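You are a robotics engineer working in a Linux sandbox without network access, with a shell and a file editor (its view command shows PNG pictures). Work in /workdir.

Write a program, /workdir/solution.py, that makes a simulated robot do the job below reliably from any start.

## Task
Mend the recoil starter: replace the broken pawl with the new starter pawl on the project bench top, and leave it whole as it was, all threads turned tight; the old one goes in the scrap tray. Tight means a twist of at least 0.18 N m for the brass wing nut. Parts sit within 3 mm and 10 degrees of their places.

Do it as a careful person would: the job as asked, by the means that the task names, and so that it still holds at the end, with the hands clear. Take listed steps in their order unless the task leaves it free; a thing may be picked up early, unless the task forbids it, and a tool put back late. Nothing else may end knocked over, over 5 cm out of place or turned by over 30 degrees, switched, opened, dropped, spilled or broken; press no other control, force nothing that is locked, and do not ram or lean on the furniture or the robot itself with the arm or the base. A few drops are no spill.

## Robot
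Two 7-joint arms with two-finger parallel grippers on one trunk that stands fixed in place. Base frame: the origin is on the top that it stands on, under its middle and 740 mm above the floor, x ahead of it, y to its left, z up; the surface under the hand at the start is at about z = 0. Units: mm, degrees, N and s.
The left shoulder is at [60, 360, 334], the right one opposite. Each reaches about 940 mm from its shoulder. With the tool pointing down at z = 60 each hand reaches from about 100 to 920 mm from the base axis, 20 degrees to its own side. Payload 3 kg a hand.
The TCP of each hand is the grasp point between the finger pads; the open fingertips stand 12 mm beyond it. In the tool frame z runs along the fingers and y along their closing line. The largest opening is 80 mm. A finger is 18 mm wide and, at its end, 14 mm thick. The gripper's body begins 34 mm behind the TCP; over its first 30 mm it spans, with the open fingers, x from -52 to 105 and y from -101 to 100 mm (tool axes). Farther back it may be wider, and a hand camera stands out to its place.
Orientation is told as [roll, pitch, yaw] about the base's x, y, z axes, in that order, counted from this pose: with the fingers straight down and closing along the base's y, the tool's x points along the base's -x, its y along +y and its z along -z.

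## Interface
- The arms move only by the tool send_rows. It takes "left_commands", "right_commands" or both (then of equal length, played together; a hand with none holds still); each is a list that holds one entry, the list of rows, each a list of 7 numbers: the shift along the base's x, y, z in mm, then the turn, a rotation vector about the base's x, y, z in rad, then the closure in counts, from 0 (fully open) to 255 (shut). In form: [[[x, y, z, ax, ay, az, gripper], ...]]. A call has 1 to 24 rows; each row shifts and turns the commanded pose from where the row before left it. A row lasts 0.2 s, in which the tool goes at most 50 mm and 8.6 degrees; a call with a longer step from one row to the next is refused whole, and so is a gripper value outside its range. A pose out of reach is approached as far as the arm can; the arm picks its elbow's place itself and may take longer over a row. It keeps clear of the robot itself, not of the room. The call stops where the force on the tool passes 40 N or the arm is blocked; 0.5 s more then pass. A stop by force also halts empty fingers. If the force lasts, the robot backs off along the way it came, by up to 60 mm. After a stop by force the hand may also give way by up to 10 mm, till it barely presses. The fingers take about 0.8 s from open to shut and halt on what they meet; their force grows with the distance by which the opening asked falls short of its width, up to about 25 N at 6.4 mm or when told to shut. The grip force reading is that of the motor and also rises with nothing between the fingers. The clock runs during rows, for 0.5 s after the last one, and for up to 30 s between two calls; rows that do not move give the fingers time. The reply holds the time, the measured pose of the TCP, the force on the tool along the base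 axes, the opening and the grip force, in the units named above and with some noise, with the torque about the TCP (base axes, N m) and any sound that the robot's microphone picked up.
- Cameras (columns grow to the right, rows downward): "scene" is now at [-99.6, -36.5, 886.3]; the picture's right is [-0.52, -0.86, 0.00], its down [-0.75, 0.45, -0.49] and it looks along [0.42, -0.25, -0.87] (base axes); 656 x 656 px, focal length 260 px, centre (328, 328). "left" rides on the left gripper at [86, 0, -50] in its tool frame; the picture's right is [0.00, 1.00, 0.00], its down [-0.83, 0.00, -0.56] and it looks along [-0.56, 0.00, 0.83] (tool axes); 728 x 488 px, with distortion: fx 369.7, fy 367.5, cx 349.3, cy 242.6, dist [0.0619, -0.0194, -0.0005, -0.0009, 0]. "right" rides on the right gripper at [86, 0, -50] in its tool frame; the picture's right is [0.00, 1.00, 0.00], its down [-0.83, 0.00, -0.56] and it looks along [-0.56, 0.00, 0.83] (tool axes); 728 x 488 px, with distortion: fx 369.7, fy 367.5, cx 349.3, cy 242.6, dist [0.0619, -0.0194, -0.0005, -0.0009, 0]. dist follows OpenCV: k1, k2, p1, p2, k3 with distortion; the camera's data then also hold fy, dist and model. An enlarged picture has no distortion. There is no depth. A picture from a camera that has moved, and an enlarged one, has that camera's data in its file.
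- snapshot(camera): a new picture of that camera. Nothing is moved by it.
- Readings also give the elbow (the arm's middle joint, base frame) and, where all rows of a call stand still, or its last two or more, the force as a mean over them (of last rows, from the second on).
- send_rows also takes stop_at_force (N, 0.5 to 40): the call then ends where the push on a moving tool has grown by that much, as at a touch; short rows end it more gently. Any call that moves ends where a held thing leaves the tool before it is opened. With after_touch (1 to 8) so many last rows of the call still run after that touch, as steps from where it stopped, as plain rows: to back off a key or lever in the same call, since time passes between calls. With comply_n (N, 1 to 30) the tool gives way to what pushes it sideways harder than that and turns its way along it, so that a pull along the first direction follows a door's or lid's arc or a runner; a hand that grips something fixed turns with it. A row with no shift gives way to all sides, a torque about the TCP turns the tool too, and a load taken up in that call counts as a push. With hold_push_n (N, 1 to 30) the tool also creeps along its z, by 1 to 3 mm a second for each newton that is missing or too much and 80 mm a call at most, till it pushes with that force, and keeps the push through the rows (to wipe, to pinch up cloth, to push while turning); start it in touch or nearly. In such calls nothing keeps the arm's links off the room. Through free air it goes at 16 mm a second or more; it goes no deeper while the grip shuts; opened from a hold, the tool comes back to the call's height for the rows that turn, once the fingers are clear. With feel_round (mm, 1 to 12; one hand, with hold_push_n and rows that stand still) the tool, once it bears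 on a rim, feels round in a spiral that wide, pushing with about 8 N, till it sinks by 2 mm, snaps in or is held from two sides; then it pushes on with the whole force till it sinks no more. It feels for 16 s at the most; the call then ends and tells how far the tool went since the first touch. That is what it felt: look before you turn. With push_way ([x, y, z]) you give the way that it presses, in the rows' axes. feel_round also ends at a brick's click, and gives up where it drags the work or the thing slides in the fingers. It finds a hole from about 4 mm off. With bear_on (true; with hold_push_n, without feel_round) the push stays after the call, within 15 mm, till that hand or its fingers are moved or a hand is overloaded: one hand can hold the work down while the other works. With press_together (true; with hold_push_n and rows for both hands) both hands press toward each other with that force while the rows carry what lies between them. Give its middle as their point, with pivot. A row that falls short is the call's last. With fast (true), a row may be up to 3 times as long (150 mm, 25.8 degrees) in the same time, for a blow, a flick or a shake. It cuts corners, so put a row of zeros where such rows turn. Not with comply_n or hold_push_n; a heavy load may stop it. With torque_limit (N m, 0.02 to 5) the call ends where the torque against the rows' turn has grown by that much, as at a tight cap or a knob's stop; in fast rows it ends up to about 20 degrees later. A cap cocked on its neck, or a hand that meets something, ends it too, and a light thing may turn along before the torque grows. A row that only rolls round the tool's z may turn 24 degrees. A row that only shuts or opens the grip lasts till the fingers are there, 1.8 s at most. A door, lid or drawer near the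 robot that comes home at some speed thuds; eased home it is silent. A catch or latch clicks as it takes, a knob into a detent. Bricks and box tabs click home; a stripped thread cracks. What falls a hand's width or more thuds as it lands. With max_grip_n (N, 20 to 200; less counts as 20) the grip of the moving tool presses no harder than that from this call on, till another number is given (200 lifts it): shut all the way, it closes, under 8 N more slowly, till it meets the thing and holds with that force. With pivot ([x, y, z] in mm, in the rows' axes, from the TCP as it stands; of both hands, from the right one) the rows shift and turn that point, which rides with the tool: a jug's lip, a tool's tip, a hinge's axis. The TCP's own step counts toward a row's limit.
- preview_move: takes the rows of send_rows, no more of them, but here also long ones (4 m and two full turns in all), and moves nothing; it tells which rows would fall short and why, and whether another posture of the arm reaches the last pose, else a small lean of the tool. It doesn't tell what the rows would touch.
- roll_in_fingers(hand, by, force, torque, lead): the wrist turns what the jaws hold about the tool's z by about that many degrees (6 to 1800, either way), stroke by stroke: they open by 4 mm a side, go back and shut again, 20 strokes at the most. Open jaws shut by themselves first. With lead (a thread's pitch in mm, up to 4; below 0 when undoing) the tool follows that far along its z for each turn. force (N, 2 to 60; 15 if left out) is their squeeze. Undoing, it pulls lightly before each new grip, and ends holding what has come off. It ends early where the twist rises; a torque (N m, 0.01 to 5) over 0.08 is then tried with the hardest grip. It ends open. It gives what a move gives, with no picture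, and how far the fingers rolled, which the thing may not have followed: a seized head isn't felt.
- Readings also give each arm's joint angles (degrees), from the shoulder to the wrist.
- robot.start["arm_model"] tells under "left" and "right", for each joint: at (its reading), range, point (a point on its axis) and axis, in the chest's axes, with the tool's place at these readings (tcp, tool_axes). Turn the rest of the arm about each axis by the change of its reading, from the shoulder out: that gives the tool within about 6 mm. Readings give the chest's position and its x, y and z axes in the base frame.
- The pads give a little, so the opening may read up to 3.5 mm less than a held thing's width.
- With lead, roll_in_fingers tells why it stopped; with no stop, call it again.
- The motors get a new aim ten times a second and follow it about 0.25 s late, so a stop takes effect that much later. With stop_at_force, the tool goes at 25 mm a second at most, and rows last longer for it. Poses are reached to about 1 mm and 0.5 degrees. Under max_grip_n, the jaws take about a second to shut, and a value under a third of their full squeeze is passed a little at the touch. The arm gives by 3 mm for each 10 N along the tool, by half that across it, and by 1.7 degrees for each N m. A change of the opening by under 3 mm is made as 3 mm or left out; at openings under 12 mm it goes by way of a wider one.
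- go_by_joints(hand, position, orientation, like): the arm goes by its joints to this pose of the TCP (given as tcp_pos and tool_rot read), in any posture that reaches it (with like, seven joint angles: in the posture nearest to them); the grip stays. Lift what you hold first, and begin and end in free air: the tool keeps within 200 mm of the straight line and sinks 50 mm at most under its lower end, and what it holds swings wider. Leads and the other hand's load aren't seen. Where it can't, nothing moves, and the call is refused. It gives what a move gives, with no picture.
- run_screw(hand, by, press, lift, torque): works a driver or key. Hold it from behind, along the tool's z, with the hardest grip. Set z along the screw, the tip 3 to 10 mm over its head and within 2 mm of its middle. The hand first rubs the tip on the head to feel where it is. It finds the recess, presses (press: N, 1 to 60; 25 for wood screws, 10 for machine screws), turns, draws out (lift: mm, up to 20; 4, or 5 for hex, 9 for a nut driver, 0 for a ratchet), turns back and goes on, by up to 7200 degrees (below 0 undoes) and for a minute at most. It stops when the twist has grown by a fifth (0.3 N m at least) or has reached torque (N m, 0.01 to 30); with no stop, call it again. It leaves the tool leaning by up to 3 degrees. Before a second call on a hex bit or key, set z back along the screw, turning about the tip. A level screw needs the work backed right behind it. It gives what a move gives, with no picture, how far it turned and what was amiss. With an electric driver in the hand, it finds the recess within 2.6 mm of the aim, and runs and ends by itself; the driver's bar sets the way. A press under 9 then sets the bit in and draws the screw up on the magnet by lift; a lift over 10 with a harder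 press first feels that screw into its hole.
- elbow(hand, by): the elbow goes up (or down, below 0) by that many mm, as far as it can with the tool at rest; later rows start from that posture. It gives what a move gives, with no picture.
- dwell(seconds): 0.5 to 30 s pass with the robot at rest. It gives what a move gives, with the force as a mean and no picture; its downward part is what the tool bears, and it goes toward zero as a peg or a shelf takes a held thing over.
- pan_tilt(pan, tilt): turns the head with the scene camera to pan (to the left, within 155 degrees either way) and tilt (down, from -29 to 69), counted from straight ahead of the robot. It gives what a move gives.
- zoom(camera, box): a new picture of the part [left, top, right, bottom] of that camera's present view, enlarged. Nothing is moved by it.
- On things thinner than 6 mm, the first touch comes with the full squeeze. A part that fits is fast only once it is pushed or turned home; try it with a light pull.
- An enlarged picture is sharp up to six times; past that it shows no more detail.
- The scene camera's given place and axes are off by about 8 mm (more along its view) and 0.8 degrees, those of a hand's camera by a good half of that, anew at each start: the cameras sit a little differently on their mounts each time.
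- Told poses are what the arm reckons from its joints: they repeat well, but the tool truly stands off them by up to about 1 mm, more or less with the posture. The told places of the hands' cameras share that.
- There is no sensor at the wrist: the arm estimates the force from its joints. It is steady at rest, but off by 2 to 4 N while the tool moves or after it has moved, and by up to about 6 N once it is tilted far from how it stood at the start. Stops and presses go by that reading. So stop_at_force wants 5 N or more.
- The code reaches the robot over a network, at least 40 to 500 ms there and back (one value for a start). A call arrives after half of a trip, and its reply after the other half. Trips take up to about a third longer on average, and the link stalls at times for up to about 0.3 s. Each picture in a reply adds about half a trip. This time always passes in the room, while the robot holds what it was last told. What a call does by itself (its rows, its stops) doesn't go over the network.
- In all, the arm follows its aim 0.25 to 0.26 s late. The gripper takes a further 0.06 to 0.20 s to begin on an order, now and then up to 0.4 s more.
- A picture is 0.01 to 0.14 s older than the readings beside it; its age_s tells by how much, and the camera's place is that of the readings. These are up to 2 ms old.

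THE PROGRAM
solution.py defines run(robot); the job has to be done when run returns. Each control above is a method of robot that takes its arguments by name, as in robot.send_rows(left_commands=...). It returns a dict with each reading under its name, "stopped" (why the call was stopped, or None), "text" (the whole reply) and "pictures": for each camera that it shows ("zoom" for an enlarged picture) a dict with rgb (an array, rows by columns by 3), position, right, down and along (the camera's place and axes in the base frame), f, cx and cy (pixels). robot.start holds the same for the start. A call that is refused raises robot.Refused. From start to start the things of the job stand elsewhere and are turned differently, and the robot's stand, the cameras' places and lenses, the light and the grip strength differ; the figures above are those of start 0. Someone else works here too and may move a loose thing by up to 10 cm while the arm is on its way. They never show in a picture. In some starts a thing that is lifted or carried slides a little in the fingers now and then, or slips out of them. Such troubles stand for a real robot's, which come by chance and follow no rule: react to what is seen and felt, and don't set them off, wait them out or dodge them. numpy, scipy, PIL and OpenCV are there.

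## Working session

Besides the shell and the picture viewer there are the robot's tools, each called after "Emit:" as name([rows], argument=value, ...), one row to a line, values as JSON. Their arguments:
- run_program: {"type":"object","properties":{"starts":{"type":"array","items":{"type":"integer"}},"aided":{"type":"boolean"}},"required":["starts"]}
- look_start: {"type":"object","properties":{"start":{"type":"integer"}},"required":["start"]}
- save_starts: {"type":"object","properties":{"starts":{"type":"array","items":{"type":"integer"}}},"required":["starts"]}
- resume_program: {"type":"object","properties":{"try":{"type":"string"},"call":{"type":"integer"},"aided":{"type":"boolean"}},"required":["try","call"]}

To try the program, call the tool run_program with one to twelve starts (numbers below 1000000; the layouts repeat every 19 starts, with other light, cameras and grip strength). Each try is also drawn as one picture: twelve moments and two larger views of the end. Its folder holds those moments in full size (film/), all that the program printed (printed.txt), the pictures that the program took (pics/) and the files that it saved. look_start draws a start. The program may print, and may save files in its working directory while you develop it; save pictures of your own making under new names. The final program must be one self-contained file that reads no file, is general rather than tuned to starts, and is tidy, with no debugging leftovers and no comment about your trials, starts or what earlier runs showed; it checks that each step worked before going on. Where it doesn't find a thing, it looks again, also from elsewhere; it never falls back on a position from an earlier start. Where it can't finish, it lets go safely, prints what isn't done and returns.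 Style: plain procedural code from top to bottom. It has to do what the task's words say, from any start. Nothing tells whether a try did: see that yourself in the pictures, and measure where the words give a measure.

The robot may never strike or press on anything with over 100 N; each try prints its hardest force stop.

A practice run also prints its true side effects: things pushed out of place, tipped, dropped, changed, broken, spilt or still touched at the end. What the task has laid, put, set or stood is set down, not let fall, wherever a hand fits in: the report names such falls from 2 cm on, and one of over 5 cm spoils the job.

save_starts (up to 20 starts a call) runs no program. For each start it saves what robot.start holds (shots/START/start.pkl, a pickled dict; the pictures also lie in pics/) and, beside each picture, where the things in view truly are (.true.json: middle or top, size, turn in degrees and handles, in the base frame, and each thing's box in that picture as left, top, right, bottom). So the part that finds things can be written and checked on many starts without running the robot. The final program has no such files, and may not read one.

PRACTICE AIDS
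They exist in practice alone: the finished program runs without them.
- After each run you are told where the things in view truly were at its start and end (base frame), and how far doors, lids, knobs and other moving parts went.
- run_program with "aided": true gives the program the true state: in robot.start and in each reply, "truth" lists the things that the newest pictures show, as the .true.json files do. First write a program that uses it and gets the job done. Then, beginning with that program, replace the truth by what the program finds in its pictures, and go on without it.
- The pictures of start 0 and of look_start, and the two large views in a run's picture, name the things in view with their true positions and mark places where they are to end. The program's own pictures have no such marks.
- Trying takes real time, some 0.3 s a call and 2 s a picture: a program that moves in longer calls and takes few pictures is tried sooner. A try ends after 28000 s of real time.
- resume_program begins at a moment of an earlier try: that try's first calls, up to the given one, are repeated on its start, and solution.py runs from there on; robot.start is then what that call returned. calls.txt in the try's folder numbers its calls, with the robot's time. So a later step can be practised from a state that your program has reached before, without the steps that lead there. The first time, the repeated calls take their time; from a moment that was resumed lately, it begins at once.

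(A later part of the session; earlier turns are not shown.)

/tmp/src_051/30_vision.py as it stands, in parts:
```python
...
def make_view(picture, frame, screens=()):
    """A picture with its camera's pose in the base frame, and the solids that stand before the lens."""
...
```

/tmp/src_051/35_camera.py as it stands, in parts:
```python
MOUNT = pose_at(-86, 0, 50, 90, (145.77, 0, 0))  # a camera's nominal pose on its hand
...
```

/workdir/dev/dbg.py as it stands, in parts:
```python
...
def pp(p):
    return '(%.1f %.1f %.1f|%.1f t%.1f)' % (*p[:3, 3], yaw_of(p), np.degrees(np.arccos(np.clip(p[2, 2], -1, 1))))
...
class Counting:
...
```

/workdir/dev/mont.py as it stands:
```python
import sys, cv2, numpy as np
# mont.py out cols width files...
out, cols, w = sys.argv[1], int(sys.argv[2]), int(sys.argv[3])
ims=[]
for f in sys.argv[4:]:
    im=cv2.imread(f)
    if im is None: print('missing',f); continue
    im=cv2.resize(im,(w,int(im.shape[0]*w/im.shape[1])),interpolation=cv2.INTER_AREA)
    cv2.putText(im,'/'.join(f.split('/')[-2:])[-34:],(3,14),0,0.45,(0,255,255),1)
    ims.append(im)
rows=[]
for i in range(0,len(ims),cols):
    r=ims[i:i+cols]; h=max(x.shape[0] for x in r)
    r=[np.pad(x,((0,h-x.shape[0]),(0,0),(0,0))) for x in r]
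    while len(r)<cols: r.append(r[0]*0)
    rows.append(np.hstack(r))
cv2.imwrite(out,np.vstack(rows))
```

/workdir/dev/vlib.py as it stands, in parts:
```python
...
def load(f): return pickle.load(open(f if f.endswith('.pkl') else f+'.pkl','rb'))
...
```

Emit:
run_program(starts=[74,75,76,77,78,79,80,81,82,83,84,85])

```text
start 74: the program ran to its end; ended at 739 s after 376 calls; force stops 0; side effects: none; picture: runs/052_start74/film.png
truly, at the start (base frame, mm): recoil starter middle [372.0, -229.0, 44.0], turned -17.0 degrees; starter pawl middle [321.0, -214.0, 55.0], turned 163.0 degrees; guide plate middle [351.0, -223.0, 68.0], turned -17.0 degrees; starter pawl middle [175.0, -109.0, 18.0], turned -57.0 degrees; brass wing nut middle [351.0, -223.0, 83.0], turned -17.0 degrees; broken pawl middle [380.0, -235.0, 55.0], turned -17.0 degrees; scrap tray inside top [518.0, -444.0, 4.0], turned -64.0 degrees; leaflet middle [638.0, -114.0, 133.0], turned -52.0 degrees; scrap tray middle [518.0, -444.0, 15.0], turned -64.0 degrees
truly, at the end (base frame, mm): recoil starter middle [372.0, -229.0, 44.0], turned -17.0 degrees; starter pawl middle [321.0, -214.0, 55.0], turned 163.0 degrees; guide plate middle [350.0, -223.0, 68.0], turned -17.0 degrees; brass wing nut middle [351.0, -223.0, 83.0], turned -13.0 degrees; broken pawl middle [517.0, -444.0, 10.0], turned -90.0 degrees; scrap tray inside top [518.0, -444.0, 4.0], turned -64.0 degrees; scrap tray middle [518.0, -444.0, 15.0], turned -64.0 degrees; leaflet middle [638.0, -114.0, 133.0], turned -52.0 degrees
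The wing nut is tight, at about 0.49 N m.
Done: the new pawl is in, the starter is closed and the broken pawl lies in the scrap tray.

start 75: the program ran to its end; ended at 721 s after 427 calls; force stops 0; side effects: none; picture: runs/052_start75/film.png
truly, at the start (base frame, mm): recoil starter middle [285.0, -326.0, 44.0], turned -34.0 degrees; starter pawl middle [241.0, -297.0, 55.0], turned 146.0 degrees; guide plate middle [267.0, -314.0, 68.0], turned -34.0 degrees; starter pawl middle [146.0, -119.0, 18.0], turned -53.0 degrees; brass wing nut middle [267.0, -314.0, 83.0], turned -34.0 degrees; broken pawl middle [291.0, -335.0, 55.0], turned -34.0 degrees; scrap tray inside top [476.0, -466.0, 4.0], turned -39.0 degrees; scrap tray middle [476.0, -466.0, 15.0], turned -39.0 degrees; leaflet middle [668.0, -167.0, 133.0], turned -56.0 degrees; parts board middle [142.0, -122.0, 6.0], turned -53.0 degrees
truly, at the end (base frame, mm): recoil starter middle [297.0, -324.0, 44.0], turned -34.0 degrees; starter pawl middle [253.0, -295.0, 55.0], turned 146.0 degrees; guide plate middle [279.0, -311.0, 68.0], turned -33.0 degrees; brass wing nut middle [279.0, -312.0, 83.0], turned 150.0 degrees; broken pawl middle [472.0, -465.0, 10.0], turned -90.0 degrees; scrap tray inside top [476.0, -466.0, 4.0], turned -39.0 degrees; scrap tray middle [476.0, -466.0, 15.0], turned -39.0 degrees; leaflet middle [668.0, -167.0, 133.0], turned -56.0 degrees
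The wing nut is tight, at about 0.44 N m.
Done: the new pawl is in, the starter is closed and the broken pawl lies in the scrap tray.

start 76: the program ran to its end; ended at 873 s after 421 calls; force stops 0; side effects: none; picture: runs/052_start76/film.png
truly, at the start (base frame, mm): recoil starter middle [277.0, -308.0, 44.0], turned -21.0 degrees; starter pawl middle [228.0, -289.0, 55.0], turned 159.0 degrees; guide plate middle [257.0, -300.0, 68.0], turned -21.0 degrees; starter pawl middle [169.0, -102.0, 18.0], turned -44.0 degrees; brass wing nut middle [257.0, -300.0, 83.0], turned -21.0 degrees; broken pawl middle [285.0, -315.0, 55.0], turned -21.0 degrees; scrap tray inside top [485.0, -452.0, 4.0], turned -55.0 degrees; leaflet middle [663.0, -190.0, 133.0], turned -57.0 degrees; scrap tray middle [485.0, -452.0, 15.0], turned -55.0 degrees
truly, at the end (base frame, mm): recoil starter middle [296.0, -303.0, 44.0], turned -23.0 degrees; starter pawl middle [247.0, -282.0, 55.0], turned 157.0 degrees; guide plate middle [276.0, -294.0, 68.0], turned -23.0 degrees; brass wing nut middle [276.0, -294.0, 83.0], turned 166.0 degrees; broken pawl middle [482.0, -452.0, 10.0], turned -90.0 degrees; scrap tray inside top [485.0, -452.0, 4.0], turned -55.0 degrees; scrap tray middle [485.0, -452.0, 15.0], turned -55.0 degrees; leaflet middle [663.0, -190.0, 133.0], turned -57.0 degrees
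The wing nut is tight, at about 0.39 N m.
Done: the new pawl is in, the starter is closed and the broken pawl lies in the scrap tray.

start 77: the program ran to its end; ended at 836 s after 395 calls; force stops 0; side effects: none; picture: runs/052_start77/film.png
truly, at the start (base frame, mm): recoil starter middle [368.0, -237.0, 44.0], turned -74.0 degrees; starter pawl middle [353.0, -187.0, 55.0], turned 106.0 degrees; guide plate middle [362.0, -216.0, 68.0], turned -74.0 degrees; starter pawl middle [168.0, -109.0, 18.0], turned -48.0 degrees; brass wing nut middle [362.0, -216.0, 83.0], turned -74.0 degrees; scrap tray inside top [507.0, -456.0, 4.0], turned -44.0 degrees; scrap tray middle [507.0, -456.0, 15.0], turned -44.0 degrees; leaflet middle [663.0, -147.0, 133.0], turned -43.0 degrees; parts board middle [164.0, -113.0, 6.0], turned -48.0 degrees
truly, at the end (base frame, mm): recoil starter middle [369.0, -238.0, 44.0], turned -75.0 degrees; starter pawl middle [355.0, -186.0, 55.0], turned 105.0 degrees; guide plate middle [362.0, -216.0, 68.0], turned -74.0 degrees; brass wing nut middle [363.0, -216.0, 83.0], turned -78.0 degrees; broken pawl middle [507.0, -457.0, 10.0], turned -89.0 degrees; scrap tray inside top [507.0, -456.0, 4.0], turned -44.0 degrees; scrap tray middle [507.0, -456.0, 15.0], turned -44.0 degrees; leaflet middle [663.0, -147.0, 133.0], turned -43.0 degrees
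The wing nut is tight, at about 0.73 N m.
Done: the new pawl is in, the starter is closed and the broken pawl lies in the scrap tray.

start 78: the program ran to its end; ended at 749 s after 396 calls; force stops 0; side effects: none; picture: runs/052_start78/film.png
truly, at the start (base frame, mm): recoil starter middle [391.0, -205.0, 44.0], turned -68.0 degrees; starter pawl middle [371.0, -156.0, 55.0], turned 112.0 degrees; guide plate middle [383.0, -185.0, 68.0], turned -68.0 degrees; starter pawl middle [152.0, -124.0, 18.0], turned -66.0 degrees; brass wing nut middle [383.0, -185.0, 83.0], turned -68.0 degrees; broken pawl middle [390.0, -215.0, 55.0], turned -68.0 degrees; scrap tray inside top [493.0, -466.0, 4.0], turned -44.0 degrees; leaflet middle [636.0, -113.0, 133.0], turned -45.0 degrees; scrap tray middle [493.0, -466.0, 15.0], turned -44.0 degrees
truly, at the end (base frame, mm): recoil starter middle [391.0, -205.0, 44.0], turned -68.0 degrees; starter pawl middle [371.0, -155.0, 55.0], turned 112.0 degrees; guide plate middle [383.0, -184.0, 68.0], turned 107.0 degrees; brass wing nut middle [383.0, -184.0, 83.0], turned -61.0 degrees; broken pawl middle [489.0, -466.0, 10.0], turned -90.0 degrees; scrap tray inside top [493.0, -466.0, 4.0], turned -44.0 degrees; scrap tray middle [493.0, -466.0, 15.0], turned -44.0 degrees; leaflet middle [636.0, -113.0, 133.0], turned -45.0 degrees
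The wing nut is tight, at about 0.36 N m.
Done: the new pawl is in, the starter is closed and the broken pawl lies in the scrap tray.

start 79: the program ran to its end; ended at 734 s after 379 calls; force stops 0; side effects: none; picture: runs/052_start79/film.png
truly, at the start (base frame, mm): recoil starter middle [295.0, -317.0, 44.0], turned -68.0 degrees; starter pawl middle [275.0, -268.0, 55.0], turned 112.0 degrees; guide plate middle [287.0, -297.0, 68.0], turned -68.0 degrees; starter pawl middle [146.0, -118.0, 18.0], turned -43.0 degrees; brass wing nut middle [287.0, -297.0, 83.0], turned -68.0 degrees; scrap tray inside top [516.0, -455.0, 4.0], turned -41.0 degrees; leaflet middle [694.0, -171.0, 133.0], turned -40.0 degrees; scrap tray middle [516.0, -455.0, 15.0], turned -41.0 degrees
truly, at the end (base frame, mm): recoil starter middle [295.0, -317.0, 44.0], turned -68.0 degrees; starter pawl middle [275.0, -268.0, 55.0], turned 112.0 degrees; guide plate middle [287.0, -297.0, 68.0], turned -71.0 degrees; brass wing nut middle [287.0, -297.0, 83.0], turned -65.0 degrees; broken pawl middle [515.0, -455.0, 10.0], turned -90.0 degrees; scrap tray inside top [516.0, -455.0, 4.0], turned -41.0 degrees; scrap tray middle [516.0, -455.0, 15.0], turned -41.0 degrees; leaflet middle [694.0, -171.0, 133.0], turned -40.0 degrees
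The wing nut is tight, at about 0.50 N m.
Done: the new pawl is in, the starter is closed and the broken pawl lies in the scrap tray.

start 80: the program ran to its end; ended at 839 s after 438 calls; force stops 0; side effects: none; picture: runs/052_start80/film.png
truly, at the start (base frame, mm): recoil starter middle [385.0, -194.0, 44.0], turned -42.0 degrees; starter pawl middle [345.0, -158.0, 55.0], turned 138.0 degrees; guide plate middle [368.0, -179.0, 68.0], turned -42.0 degrees; starter pawl middle [185.0, -107.0, 18.0], turned -35.0 degrees; brass wing nut middle [368.0, -179.0, 83.0], turned -42.0 degrees; broken pawl middle [389.0, -203.0, 55.0], turned -42.0 degrees; scrap tray inside top [486.0, -448.0, 4.0], turned -41.0 degrees; scrap tray middle [486.0, -448.0, 15.0], turned -41.0 degrees; leaflet middle [677.0, -175.0, 133.0], turned -42.0 degrees
truly, at the end (base frame, mm): recoil starter middle [384.0, -193.0, 44.0], turned -42.0 degrees; starter pawl middle [345.0, -158.0, 55.0], turned 138.0 degrees; guide plate middle [368.0, -179.0, 68.0], turned -40.0 degrees; brass wing nut middle [368.0, -178.0, 83.0], turned 147.0 degrees; broken pawl middle [484.0, -448.0, 10.0], turned -90.0 degrees; scrap tray inside top [486.0, -448.0, 4.0], turned -41.0 degrees; scrap tray middle [486.0, -448.0, 15.0], turned -41.0 degrees; leaflet middle [677.0, -175.0, 133.0], turned -42.0 degrees
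The wing nut is tight, at about 0.36 N m.
Done: the new pawl is in, the starter is closed and the broken pawl lies in the scrap tray.

start 81: the program ran to its end; ended at 744 s after 383 calls; force stops 0; side effects: none; picture: runs/052_start81/film.png
truly, at the start (base frame, mm): recoil starter middle [347.0, -327.0, 44.0], turned -72.0 degrees; starter pawl middle [331.0, -276.0, 55.0], turned 108.0 degrees; guide plate middle [340.0, -306.0, 68.0], turned -72.0 degrees; starter pawl middle [205.0, -129.0, 18.0], turned -45.0 degrees; brass wing nut middle [340.0, -306.0, 83.0], turned -72.0 degrees; broken pawl middle [346.0, -337.0, 55.0], turned -72.0 degrees; scrap tray inside top [547.0, -489.0, 4.0], turned -14.0 degrees; parts board middle [201.0, -133.0, 6.0], turned -45.0 degrees; scrap tray middle [547.0, -489.0, 15.0], turned -14.0 degrees; leaflet middle [720.0, -208.0, 133.0], turned -43.0 degrees
truly, at the end (base frame, mm): recoil starter middle [347.0, -327.0, 44.0], turned -73.0 degrees; starter pawl middle [331.0, -276.0, 55.0], turned 107.0 degrees; guide plate middle [340.0, -306.0, 68.0], turned -72.0 degrees; brass wing nut middle [340.0, -306.0, 83.0], turned -66.0 degrees; broken pawl middle [546.0, -489.0, 10.0], turned -90.0 degrees; scrap tray inside top [547.0, -489.0, 4.0], turned -14.0 degrees; scrap tray middle [547.0, -489.0, 15.0], turned -14.0 degrees; leaflet middle [720.0, -208.0, 133.0], turned -43.0 degrees
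The wing nut is tight, at about 0.47 N m.
Done: the new pawl is in, the starter is closed and the broken pawl lies in the scrap tray.

start 82: the program ran to its end; ended at 746 s after 409 calls; force stops 0; side effects: none; picture: runs/052_start82/film.png
truly, at the start (base frame, mm): recoil starter middle [386.0, -236.0, 44.0], turned -47.0 degrees; starter pawl middle [350.0, -197.0, 55.0], turned 133.0 degrees; guide plate middle [371.0, -220.0, 68.0], turned -47.0 degrees; brass wing nut middle [371.0, -220.0, 83.0], turned -47.0 degrees; broken pawl middle [390.0, -245.0, 55.0], turned -47.0 degrees; scrap tray inside top [493.0, -468.0, 4.0], turned -60.0 degrees; leaflet middle [613.0, -133.0, 133.0], turned -50.0 degrees; scrap tray middle [493.0, -468.0, 15.0], turned -60.0 degrees; parts board middle [179.0, -137.0, 6.0], turned -51.0 degrees
truly, at the end (base frame, mm): recoil starter middle [386.0, -235.0, 44.0], turned -47.0 degrees; starter pawl middle [349.0, -196.0, 55.0], turned 133.0 degrees; guide plate middle [370.0, -219.0, 68.0], turned -47.0 degrees; brass wing nut middle [371.0, -219.0, 83.0], turned 139.0 degrees; broken pawl middle [490.0, -470.0, 10.0], turned -90.0 degrees; scrap tray inside top [493.0, -468.0, 4.0], turned -60.0 degrees; scrap tray middle [493.0, -468.0, 15.0], turned -60.0 degrees; leaflet middle [613.0, -133.0, 133.0], turned -50.0 degrees
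The wing nut is tight, at about 0.47 N m.
Done: the new pawl is in, the starter is closed and the broken pawl lies in the scrap tray.

start 83: the program ran to its end; ended at 773 s after 371 calls; force stops 0; side effects: none; picture: runs/052_start83/film.png
truly, at the start (base frame, mm): recoil starter middle [380.0, -254.0, 44.0], turned -44.0 degrees; starter pawl middle [342.0, -217.0, 55.0], turned 136.0 degrees; guide plate middle [364.0, -239.0, 68.0], turned -44.0 degrees; starter pawl middle [182.0, -112.0, 18.0], turned -43.0 degrees; brass wing nut middle [364.0, -239.0, 83.0], turned -44.0 degrees; broken pawl middle [383.0, -263.0, 55.0], turned -44.0 degrees; scrap tray inside top [511.0, -451.0, 4.0], turned -20.0 degrees; leaflet middle [705.0, -197.0, 133.0], turned -46.0 degrees; scrap tray middle [511.0, -451.0, 15.0], turned -20.0 degrees
truly, at the end (base frame, mm): recoil starter middle [378.0, -253.0, 44.0], turned -45.0 degrees; starter pawl middle [340.0, -216.0, 55.0], turned 135.0 degrees; guide plate middle [363.0, -238.0, 68.0], turned -45.0 degrees; brass wing nut middle [362.0, -238.0, 83.0], turned 138.0 degrees; broken pawl middle [510.0, -451.0, 10.0], turned -91.0 degrees; scrap tray inside top [511.0, -451.0, 4.0], turned -20.0 degrees; scrap tray middle [511.0, -451.0, 15.0], turned -20.0 degrees; leaflet middle [705.0, -197.0, 133.0], turned -46.0 degrees
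The wing nut is tight, at about 0.42 N m.
Done: the new pawl is in, the starter is closed and the broken pawl lies in the scrap tray.

start 84: the program ran to its end; ended at 698 s after 373 calls; force stops 0; side effects: none; picture: runs/052_start84/film.png
truly, at the start (base frame, mm): recoil starter middle [383.0, -215.0, 44.0], turned -28.0 degrees; starter pawl middle [336.0, -190.0, 55.0], turned 152.0 degrees; guide plate middle [363.0, -205.0, 68.0], turned -28.0 degrees; starter pawl middle [174.0, -113.0, 18.0], turned -36.0 degrees; brass wing nut middle [363.0, -205.0, 83.0], turned -28.0 degrees; scrap tray inside top [492.0, -447.0, 4.0], turned -35.0 degrees; scrap tray middle [492.0, -447.0, 15.0], turned -35.0 degrees; leaflet middle [636.0, -121.0, 133.0], turned -42.0 degrees
truly, at the end (base frame, mm): recoil starter middle [382.0, -215.0, 44.0], turned -28.0 degrees; starter pawl middle [335.0, -190.0, 55.0], turned 152.0 degrees; guide plate middle [363.0, -204.0, 68.0], turned -28.0 degrees; brass wing nut middle [362.0, -205.0, 83.0], turned 161.0 degrees; broken pawl middle [490.0, -445.0, 10.0], turned -90.0 degrees; scrap tray inside top [492.0, -447.0, 4.0], turned -35.0 degrees; scrap tray middle [492.0, -447.0, 15.0], turned -35.0 degrees; leaflet middle [636.0, -121.0, 133.0], turned -42.0 degrees
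The wing nut is tight, at about 0.47 N m.
Done: the new pawl is in, the starter is closed and the broken pawl lies in the scrap tray.

start 85: the program ran to its end; ended at 695 s after 375 calls; force stops 0; side effects: none; picture: runs/052_start85/film.png
truly, at the start (base frame, mm): recoil starter middle [319.0, -314.0, 44.0], turned -52.0 degrees; starter pawl middle [286.0, -273.0, 55.0], turned 128.0 degrees; guide plate middle [305.0, -297.0, 68.0], turned -52.0 degrees; starter pawl middle [214.0, -134.0, 18.0], turned -38.0 degrees; brass wing nut middle [305.0, -297.0, 83.0], turned -52.0 degrees; broken pawl middle [321.0, -324.0, 55.0], turned -52.0 degrees; scrap tray inside top [501.0, -452.0, 4.0], turned -54.0 degrees; leaflet middle [602.0, -121.0, 133.0], turned -52.0 degrees; parts board middle [210.0, -138.0, 6.0], turned -38.0 degrees; scrap tray middle [501.0, -452.0, 15.0], turned -54.0 degrees
truly, at the end (base frame, mm): recoil starter middle [318.0, -315.0, 44.0], turned -52.0 degrees; starter pawl middle [285.0, -273.0, 55.0], turned 128.0 degrees; guide plate middle [305.0, -298.0, 68.0], turned -52.0 degrees; brass wing nut middle [305.0, -298.0, 83.0], turned 138.0 degrees; broken pawl middle [499.0, -452.0, 10.0], turned -90.0 degrees; scrap tray inside top [501.0, -452.0, 4.0], turned -54.0 degrees; scrap tray middle [501.0, -452.0, 15.0], turned -54.0 degrees; leaflet middle [602.0, -121.0, 133.0], turned -52.0 degrees
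The wing nut is tight, at about 0.39 N m.
Done: the new pawl is in, the starter is closed and the broken pawl lies in the scrap tray.
```

```bash
cd /workdir && cmp solution.py <(cat solution.py) && cp solution.py /tmp/solution_052.py && ls runs/052_start76 runs/052_start76/film && cat src/70_nut.py && for s in $(seq 74 85); do echo "$s: $(grep -c -i 'left the tool\|leaves the tool' runs/052_start$s/calls.txt) $(wc -l < runs/052_start$s/calls.txt)"; done; head -5 runs/052_start76/calls.txt | cut -c1-250
```

```text
runs/052_start76:
calls.txt
film
film.png
pics
printed.txt
solution.py

runs/052_start76/film:
00_0s.png
01_36s.png
02_83s.png
03_112s.png
04_139s.png
05_209s.png
06_263s.png
07_379s.png
08_474s.png
09_592s.png
10_813s.png
11_873s.png
# ---------------------------------------------------------------- turning the wing nut

TIGHT = 0.42  # N m: well over the twist that is asked for, as the arm reads it only roughly


def see_nut(job):
    """Note the starter's place, and the height and turn of the nut on its stud."""
    for _ in range(3):
        view = see_starter(job)
        if view:
            view = behind(view, starter_shape(job, "wing nut"), job["starter"])
            guess = job["starter"] @ job["on"]["wing nut"]
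            trials = [pose_at(*guess[:3, 3], yaw_of(pose)) for _, pose in candidates(view, NUT, guess, 1, 90)]
            score, pose = max((refine([view], NUT, pose, (0.15, 0.15, 2, 10)) for pose in [guess] + trials),
                              key=lambda match: match[0])
            if score > 0.4:
                pose = np.linalg.inv(job["starter"]) @ pose
                job["on"]["wing nut"] = pose_at(0, 0, pose[2, 3], yaw_of(pose))
                return pose[2, 3]
        travel(job, "left", pose_at(*job["starter"][:2, 3], 125, hand_yaw(job, "left") / 2))
    raise Unfinished("the wing nut can't be seen on its stud")


def grip_nut(job, way):
    """Swing the open fingers round the nut to the start of a stroke and shut them on its hub.
    Returns the degrees that the stroke can go: anticlockwise for way 1, clockwise for -1.
    A tight hub turns in the pads till the wings bear on them, so no stroke is short."""
    first, last = STROKE[::way]
    for _ in range(4):
        nut = job["starter"] @ job["on"]["wing nut"]
        yaw = np.clip(nearest_angle(yaw_of(nut), first + 50 * way, 180), STROKE[0] - 12, STROKE[1] + 12)
        goal = pose_at(*(nut @ PARTS["wing nut"]["grasp"])[:3, 3], yaw)
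        if elbow_strayed(job) > 12:
            move(job, "left", pose_at(*goal[:2, 3], 135, hand_yaw(job, "left")))
            set_elbow(job, "left")
        if np.linalg.norm((hand_pose(job, "left") - goal)[:3, 3]) > 4:
            move(job, "left", raised(goal, 25))
            move(job, "left", goal, step=3, stop_at_force=8)
        else:
            move(job, "left", goal)
        if (np.linalg.norm((hand_pose(job, "left") - goal)[:3, 3]) < 2.5 and abs(hand_yaw(job, "left") - yaw) < 4
                and abs(grip(job, "left", 0) - PARTS["wing nut"]["across"]) < 2):
            job["held"]["left"] = "wing nut", np.linalg.inv(hand_pose(job, "left")) @ nut
            return way * max(50, way * (last - yaw))
        grip(job, "left", PARTS["wing nut"]["opening"])
        travel(job, "left", raised(goal, 35))
        see_nut(job)
    raise Unfinished("the wing nut can't be gripped")


def turn_nut(job, degrees, **options):
    """Turn the gripped nut, the hand following its thread."""
    count = int(abs(degrees) / 20) + 1
    row = np.array([0, 0, PITCH * degrees / 360, 0, 0, np.radians(degrees)]) / count
    return send(job, "left", [row] * count, **options)


def release_nut(job):
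    """Open the fingers and see where the nut has got to; returns its height."""
    nut = np.linalg.inv(job["starter"]) @ hand_pose(job, "left") @ job["held"]["left"][1]
    job["on"]["wing nut"] = pose_at(0, 0, np.clip(nut[2, 3], NUT_Z, THREAD_Z), yaw_of(nut))
    job["held"]["left"] = None
    send(job, "left", [STILL] * 3, PARTS["wing nut"]["opening"])
    return see_nut(job)


def slide_starter_clear(job):
    """A starter that stands so near the right arm's foot that the left hand has no room to turn over it
    is slid a little away, by its guide plate."""
    for _ in range(3):
        away = job["starter"][:2, 3] - SHOULDER["right"]
        if np.linalg.norm(away) > 220:
            return
        grip(job, "left", 80)
        hover_over(job, lambda starter: pose_at(*starter[:2, 3], 135, -135))
        plate = job["starter"] @ job["on"]["guide plate"]
        if close_on(job, "left", "guide plate", plate, proper_grasp("guide plate", plate, -135)):
            before = hand_pose(job, "left")
            move(job, "left", shifted(before, away * (230 / np.linalg.norm(away) - 1)), step=2, stop_at_force=20)
            job["starter"] = shifted(job["starter"], (hand_pose(job, "left") - before)[:2, 3])
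            open_jaws(job, "left")
            hover_over(job, lambda starter: pose_at(*starter[:2, 3], 135, -135))


def approach_nut(job):
    """Bring the open left hand over the nut; returns the nut's height."""
    slide_starter_clear(job)
    grip(job, "left", PARTS["wing nut"]["opening"])
    hover_over(job, lambda starter: pose_at(*starter[:2, 3], 135, np.clip(hand_yaw(job, "left"), *STROKE)))
    set_elbow(job, "left")
    return see_nut(job)


def unscrew_nut(job):
    """Undo the nut stroke by stroke, try it with a light pull near the thread's end, and set it aside."""
    height = approach_nut(job)
    for _ in range(24):
        stroke = grip_nut(job, 1)
        turn_nut(job, stroke)
        if height + PITCH * stroke / 360 > THREAD_Z - 0.3 and lift_off(job, "left"):
            set_aside(job)
            return
        height = release_nut(job)
    raise Unfinished("the wing nut won't come off")


def wind_till_tight(job, stroke):
    """Turn in small steps till the twist has risen well over the reading of a nut that turns freely."""
    twists = job["twists"]
    for _ in range(round(-stroke / 6)):
        turn_nut(job, -6)
        twists.append(job["now"]["left_torque"][2])
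        if len(twists) > 1 and np.mean(twists[-2:]) - np.clip(np.percentile(twists, 30), -0.2, 0.2) > TIGHT:
            return True
    return False


def screw_nut_down(job):
    """Run the nut down and tighten it, till both its height and the twist that it bore say that it is home."""
    height = approach_nut(job)
    for _ in range(24):
        stroke = grip_nut(job, -1)
        if height > NUT_Z + 1.4:
            turn_nut(job, stroke, torque_limit=0.8)
            height = release_nut(job)
            continue
        tight = wind_till_tight(job, stroke)
        twist = np.mean(job["twists"][-2:])
        height = release_nut(job)
        twist -= job["now"]["left_torque"][2]
        if tight and twist > 0.3 and height < NUT_Z + 0.8:
            print(f"The wing nut is tight, at about {twist:.2f} N m.")
            return
    raise Unfinished("the wing nut isn't tight")
74: 0 376
75: 0 427
76: 0 421
77: 0 395
78: 0 396
79: 0 379
80: 0 438
81: 0 383
82: 0 409
83: 0 371
84: 0 373
85: 0 375
1 1.2 s send_rows
2 5.0 s send_rows
3 5.3 s snapshot
4 20.0 s send_rows
5 20.2 s snapshot
```

View /workdir/runs/052_start76/film.png

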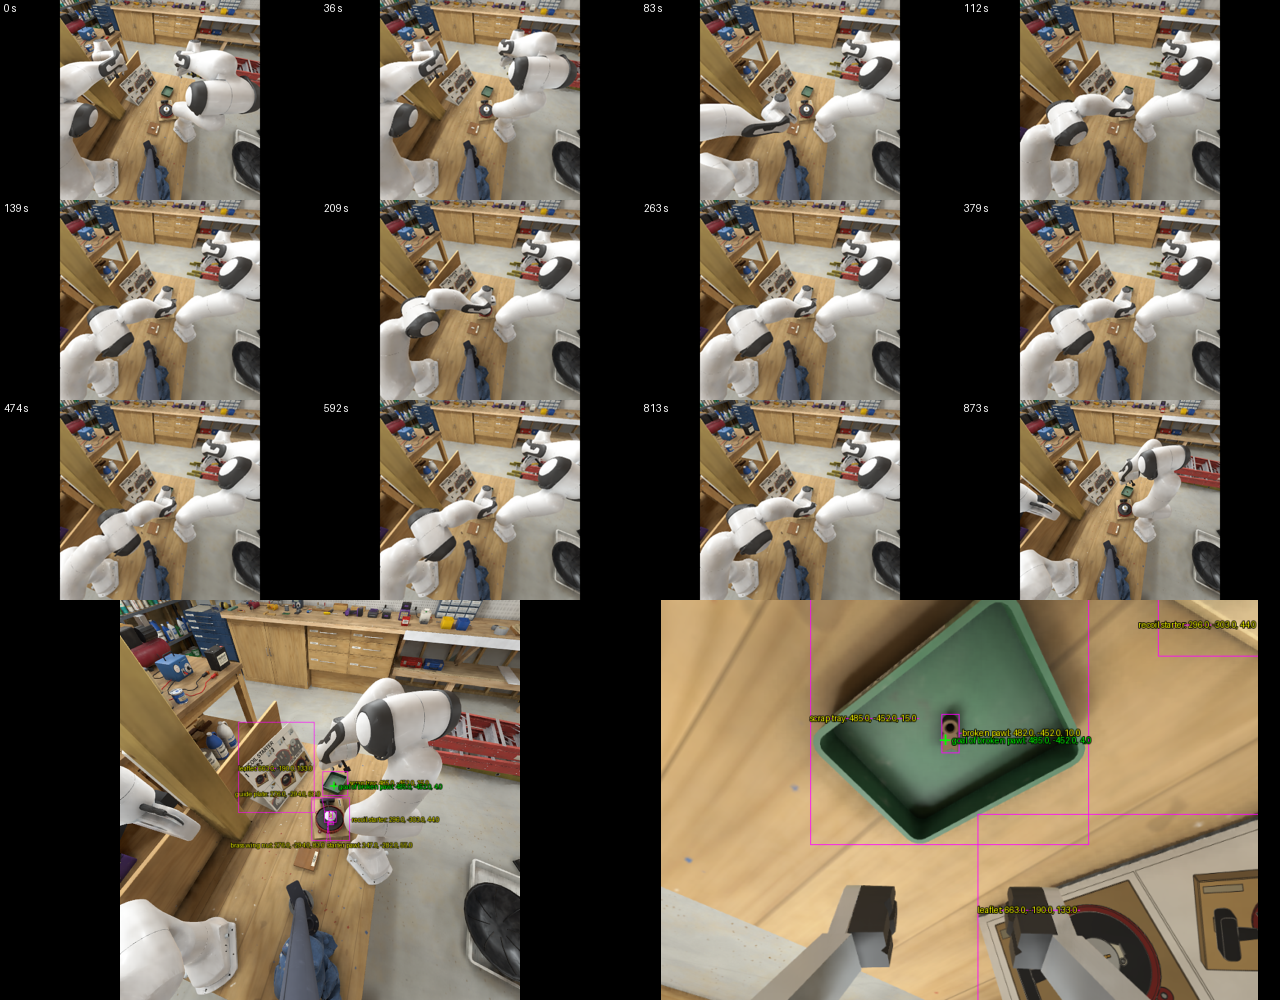

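```bash
cd /workdir && ls runs/052_start76/pics | wc -l; ls runs/052_start76/pics | head -8; ls runs/052_start76/pics | tail -5; f=$(ls runs/052_start76/pics/*.json | tail -1); cat $f | head -30 | cut -c1-200; for s in $(seq 74 85); do echo "$s: $(awk '{print $4}' runs/052_start$s/calls.txt | sort | uniq -c | tr -s ' \n' ' ')"; done; grep -v -E " (send_rows|snapshot|zoom|preview_move|go_by_joints)$" runs/052_start*/calls.txt | head -20 | cut -c1-200
```

```text
174
000_left.json
000_left.png
000_right.json
000_right.png
000_scene.json
000_scene.png
004_right.json
004_right.png
453_zoom.png
464_right.json
464_right.png
469_zoom.json
469_zoom.png
{"position": [399.2, -451.2, 102.8], "right": [-0.0023, 1.0, 0.0003], "down": [0.8248, 0.0016, 0.5653], "along": [0.5653, 0.0015, -0.8248], "f": 1036.4, "cx": 353.4, "cy": 125.5, "age_s": 0.095}
74:  5 go_by_joints 10 preview_move 287 send_rows 52 snapshot 22 zoom 
75:  4 go_by_joints 10 preview_move 337 send_rows 54 snapshot 22 zoom 
76:  5 go_by_joints 16 preview_move 316 send_rows 57 snapshot 27 zoom 
77:  5 go_by_joints 10 preview_move 306 send_rows 52 snapshot 22 zoom 
78:  6 go_by_joints 13 preview_move 299 send_rows 53 snapshot 25 zoom 
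79:  5 go_by_joints 10 preview_move 291 send_rows 51 snapshot 22 zoom 
80:  7 go_by_joints 20 preview_move 323 send_rows 56 snapshot 32 zoom 
81:  5 go_by_joints 10 preview_move 295 send_rows 51 snapshot 22 zoom 
82:  5 go_by_joints 10 preview_move 322 send_rows 50 snapshot 22 zoom 
83:  5 go_by_joints 10 preview_move 284 send_rows 50 snapshot 22 zoom 
84:  5 go_by_joints 10 preview_move 286 send_rows 50 snapshot 22 zoom 
85:  5 go_by_joints 10 preview_move 288 send_rows 50 snapshot 22 zoom 
```

```bash
cd /workdir && python dev/mont.py /tmp/m1.png 6 240 runs/052_start76/pics/*_zoom.png && python dev/mont.py /tmp/m2.png 6 240 runs/052_start78/pics/*_zoom.png && python dev/mont.py /tmp/m3.png 6 240 runs/052_start80/pics/*_zoom.png
```

```text
(no output)
```

View /tmp/m1.png

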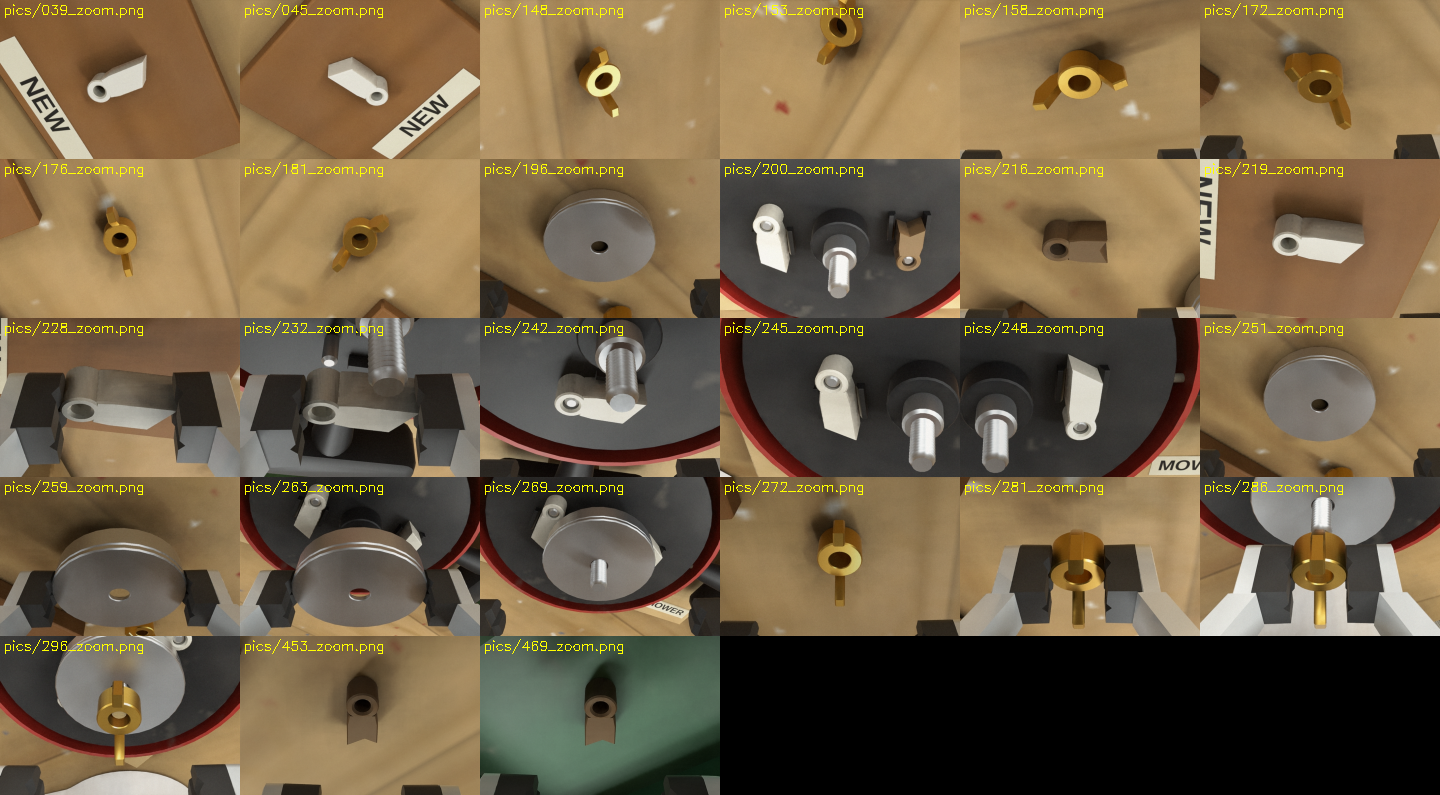

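View /tmp/m2.png

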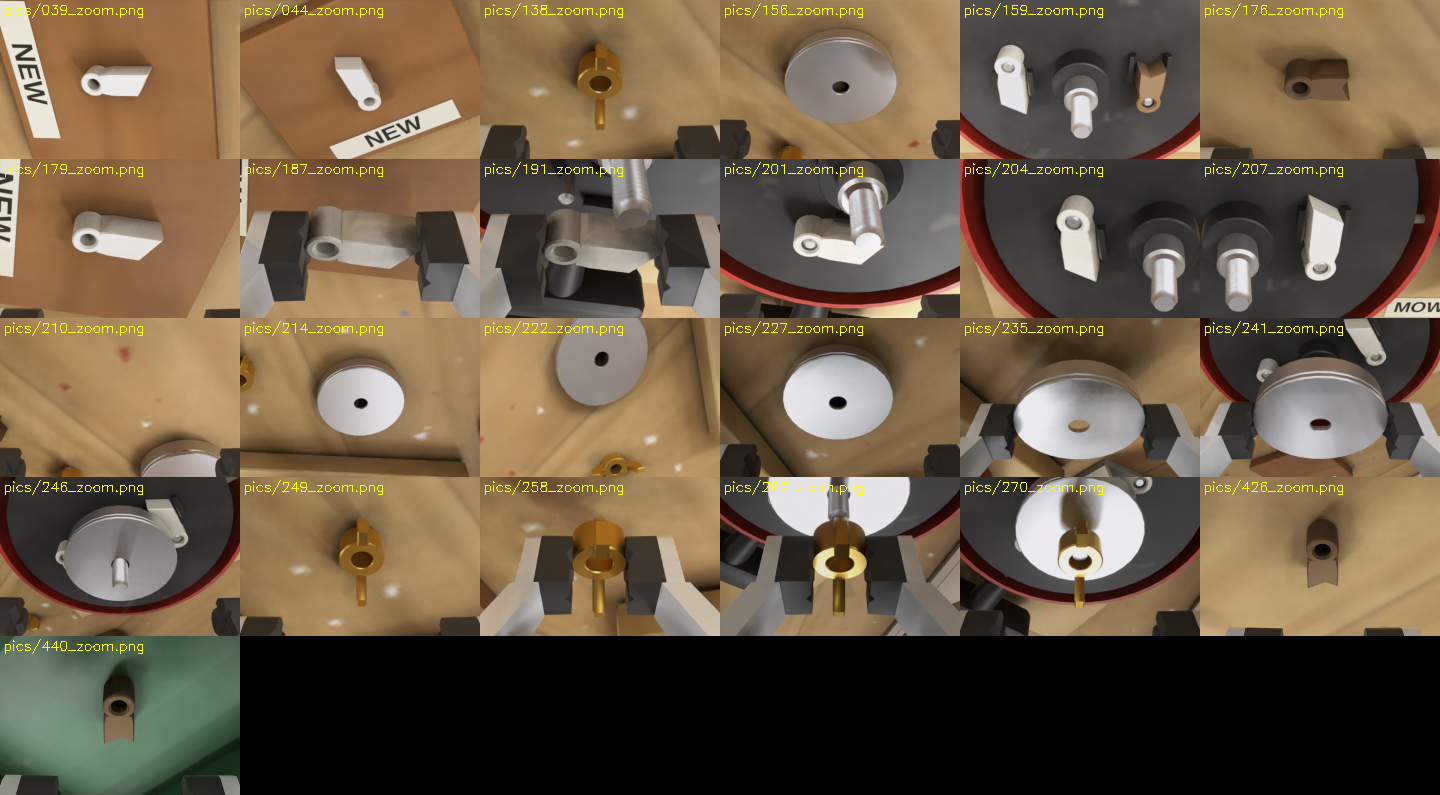

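View /tmp/m3.png

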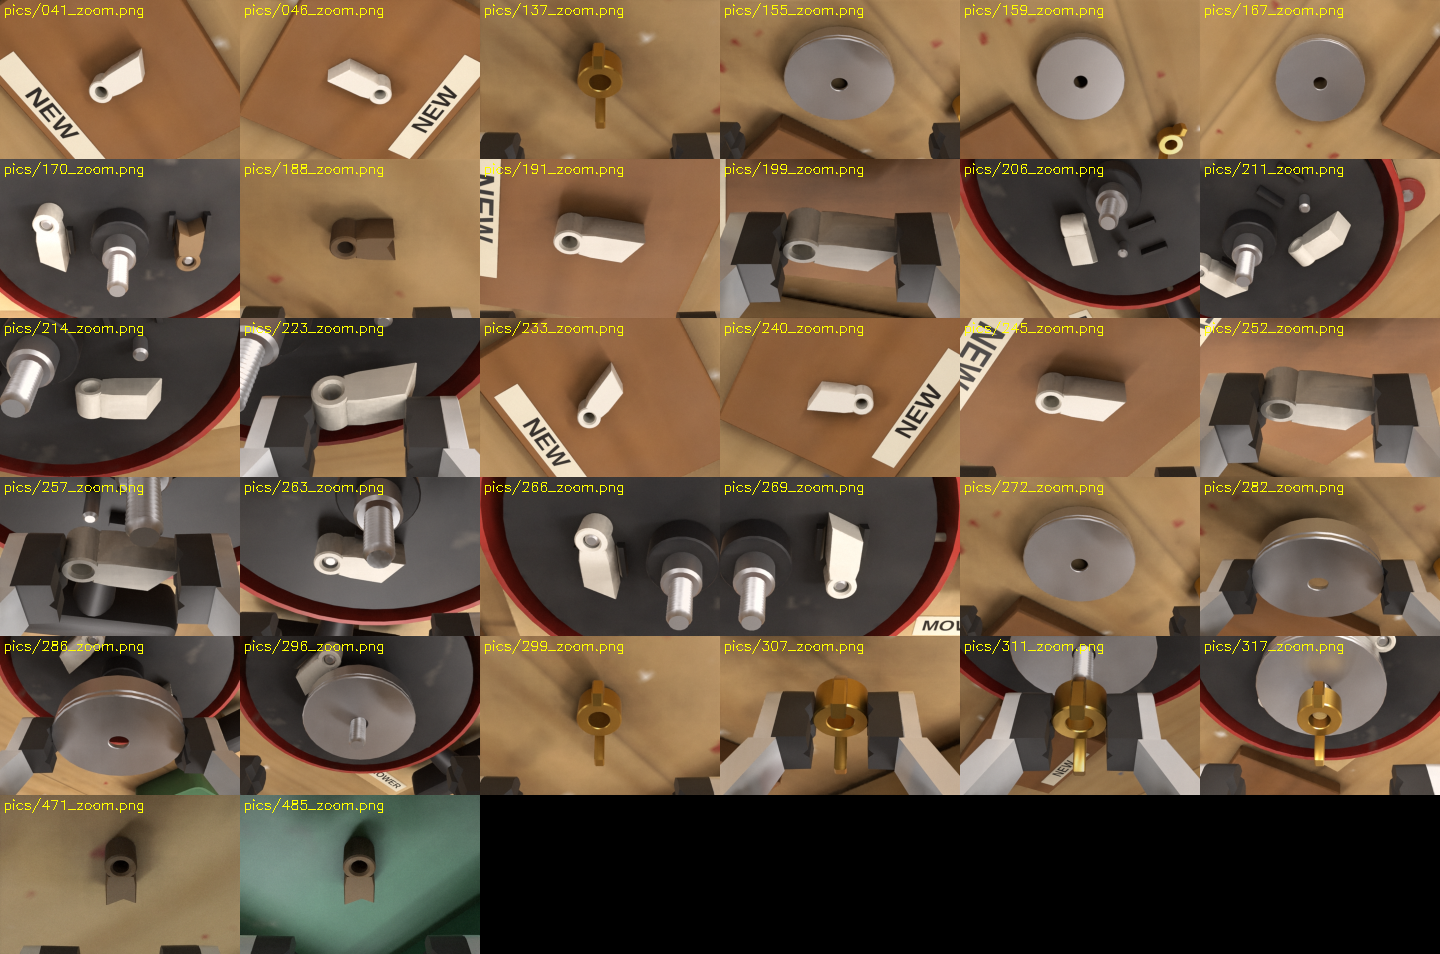

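```bash
cd /workdir && a=""; b=""; for s in $(seq 74 85); do k=11; [ $s = 78 ] && k=14; f=$(ls runs/052_start$s/pics/*_zoom.png | tail -$k | head -1); cp $f /tmp/seat_$s.png; a="$a /tmp/seat_$s.png"; g=$(ls runs/052_start$s/pics/*_left.png | tail -1); python -c "
import cv2;im=cv2.imread('$g');cv2.imwrite('/tmp/end_$s.png',im[110:400,130:570])"; b="$b /tmp/end_$s.png"; done; python dev/mont.py /tmp/m1.png 6 240 $a $b
```

```text
(no output)
```

View /tmp/m1.png

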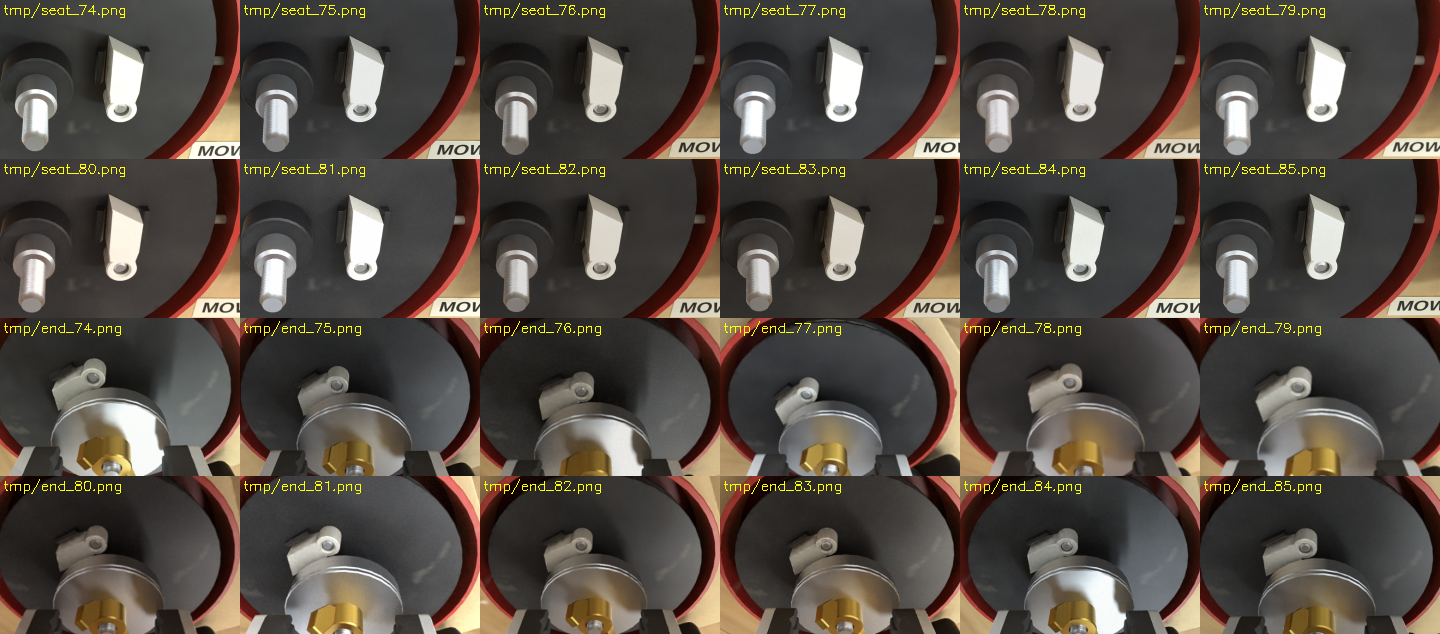

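```bash
cd /workdir && grep -n -B4 -A2 "look v48 " runs/050_start3/log.txt | cut -c1-120; grep -n -B4 -A2 "look v51 " runs/050_start8/log.txt | cut -c1-120; cat dev/mk.sh
cat > dev/mkdrop.sh <<'E'
#!/bin/bash
# mkdrop.sh RUN VIEW "python line": go on from the state at a saved view
cd /workdir
python - "$@" <<'P'
import sys,base64,pickle
run,n,todo=sys.argv[1:4]
j=pickle.load(open(f'runs/{run}/state_swap_the_pawl.pkl','rb')); j.update(pickle.load(open(f'runs/{run}/v{int(n):03d}.pkl','rb'))['job'])
b=base64.b64encode(pickle.dumps(j)).decode()
open('dev/_res.py','w').write(f'''
import base64
def run(robot):
    robot = Counting(robot)
    job = pickle.loads(base64.b64decode("{b}"))
    job.update(robot=robot, now=robot.dwell(seconds=0.5), lens={{h: make_view(robot.snapshot(camera=h)["pictures"][h], MOUNT) for h in ("left", "right")}})
    job["width"]["left"] = 80
    try:
        {todo}
        print("OK", {{k: pp(v) for k, v in job["at"].items()}}, list(job["on"]))
    except Unfinished as e: print('Stopped', e)
''')
P
dev/mk.sh dev/dbg.py dev/_res.py
E
chmod +x dev/mkdrop.sh; dev/mkdrop.sh 050_start3 48 'seek(job,"left","broken pawl"); pick_up(job,"left","broken pawl"); set_aside(job)'
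```

```text
531-        send#190 l 3 t 439.5 [293.3, -236.2, 157.7] [-0.2, 0.2, -73.5] F [-0.4, 0.2, -1.0] Tz -0.32 w 35.9 q3 -22.4 
532-        > seek left broken pawl
533-          < in_reach left (288.7 -216.2 190.0|-65.0 t0.0) = True 
534-          send#192 l 5 t 442.1 [288.7, -216.3, 189.7] [0.1, -0.3, -65.0] F [-0.5, 0.7, -1.6] Tz -0.11 w 79.6 q3 -25.
535:          look v48 left (288.7 -216.3 189.7|-65.0 t0.3)
536-          look v49 left (288.7 -216.3 189.7|-65.0 t0.3)
537-          < match_part v49 broken pawl (301.4 -355.0 54.9|-77.2 t6.0) = [0.69 (316.3 -369.0 54.5|-160.5 t90.0)]
571-    send#214 l 3 t 495.0 [256.7, -152.8, 131.8] [0.1, 0.0, -20.7] F [0.4, 0.0, 1.2] Tz -0.13 w 43.8 q3 -12.5 el [102
572-    > seek left new pawl
573-      < in_reach left (250.2 -135.5 190.0|-65.0 t0.0) = True 
574-      send#216 l 9 t 498.2 [250.3, -135.2, 189.5] [-0.2, 0.0, -65.0] F [0.7, 0.3, 0.7] Tz -0.16 w 79.8 q3 -6.6 el [1
575:      look v51 left (250.3 -135.2 189.5|-65.0 t0.2)
576-      look v52 left (250.3 -135.2 189.5|-65.0 t0.2)
577-      < match_part v52 new pawl (418.9 -255.0 55.2|161.1 t3.3) = [0.53 (425.3 -261.8 51.7|152.6 t30.0)]
#!/bin/bash
cd /workdir; python - src/*.py "$@" <<'P'
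import sys
open('solution.py','w').write('\n\n\n'.join(open(f).read().strip('\n') for f in sys.argv[1:])+'\n')
P
python -m py_compile solution.py
```

Emit:
resume_program(try="050_start3", call=190, aided=true)

```text
start 3: the program ran to its end; ended at 635 s after 48 calls; force stops 0; side effects: none; picture: runs/053_start3/film.png
truly, at the start (base frame, mm): recoil starter middle [295.0, -317.0, 44.0], turned -68.0 degrees; starter pawl middle [275.0, -268.0, 55.0], turned 112.0 degrees; guide plate middle [287.0, -297.0, 68.0], turned -68.0 degrees; starter pawl middle [146.0, -118.0, 18.0], turned -43.0 degrees; brass wing nut middle [287.0, -297.0, 83.0], turned -68.0 degrees; scrap tray inside top [516.0, -455.0, 4.0], turned -41.0 degrees; leaflet middle [694.0, -171.0, 133.0], turned -40.0 degrees; scrap tray middle [516.0, -455.0, 15.0], turned -41.0 degrees
truly, at the end (base frame, mm): recoil starter middle [298.0, -308.0, 44.0], turned -70.0 degrees; starter pawl middle [280.0, -258.0, 55.0], turned 111.0 degrees; guide plate middle [220.0, -41.0, 6.0], turned -69.0 degrees; starter pawl middle [146.0, -118.0, 18.0], turned -43.0 degrees; brass wing nut middle [280.0, -101.0, 9.0], turned 102.0 degrees; broken pawl middle [278.0, 8.0, 5.0], turned 94.0 degrees; scrap tray inside top [516.0, -455.0, 4.0], turned -41.0 degrees; parts board middle [142.0, -123.0, 6.0], turned -43.0 degrees
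OK {'new pawl': '(146.5 -118.0 12.3|-42.0 t1.7)', 'wing nut': '(279.8 -100.6 0.7|101.2 t1.5)', 'guide plate': '(219.9 -41.4 -0.2|-69.0 t0.0)', 'broken pawl': '(282.9 13.2 5.9|90.8 t89.9)'} ['sound pawl']
```

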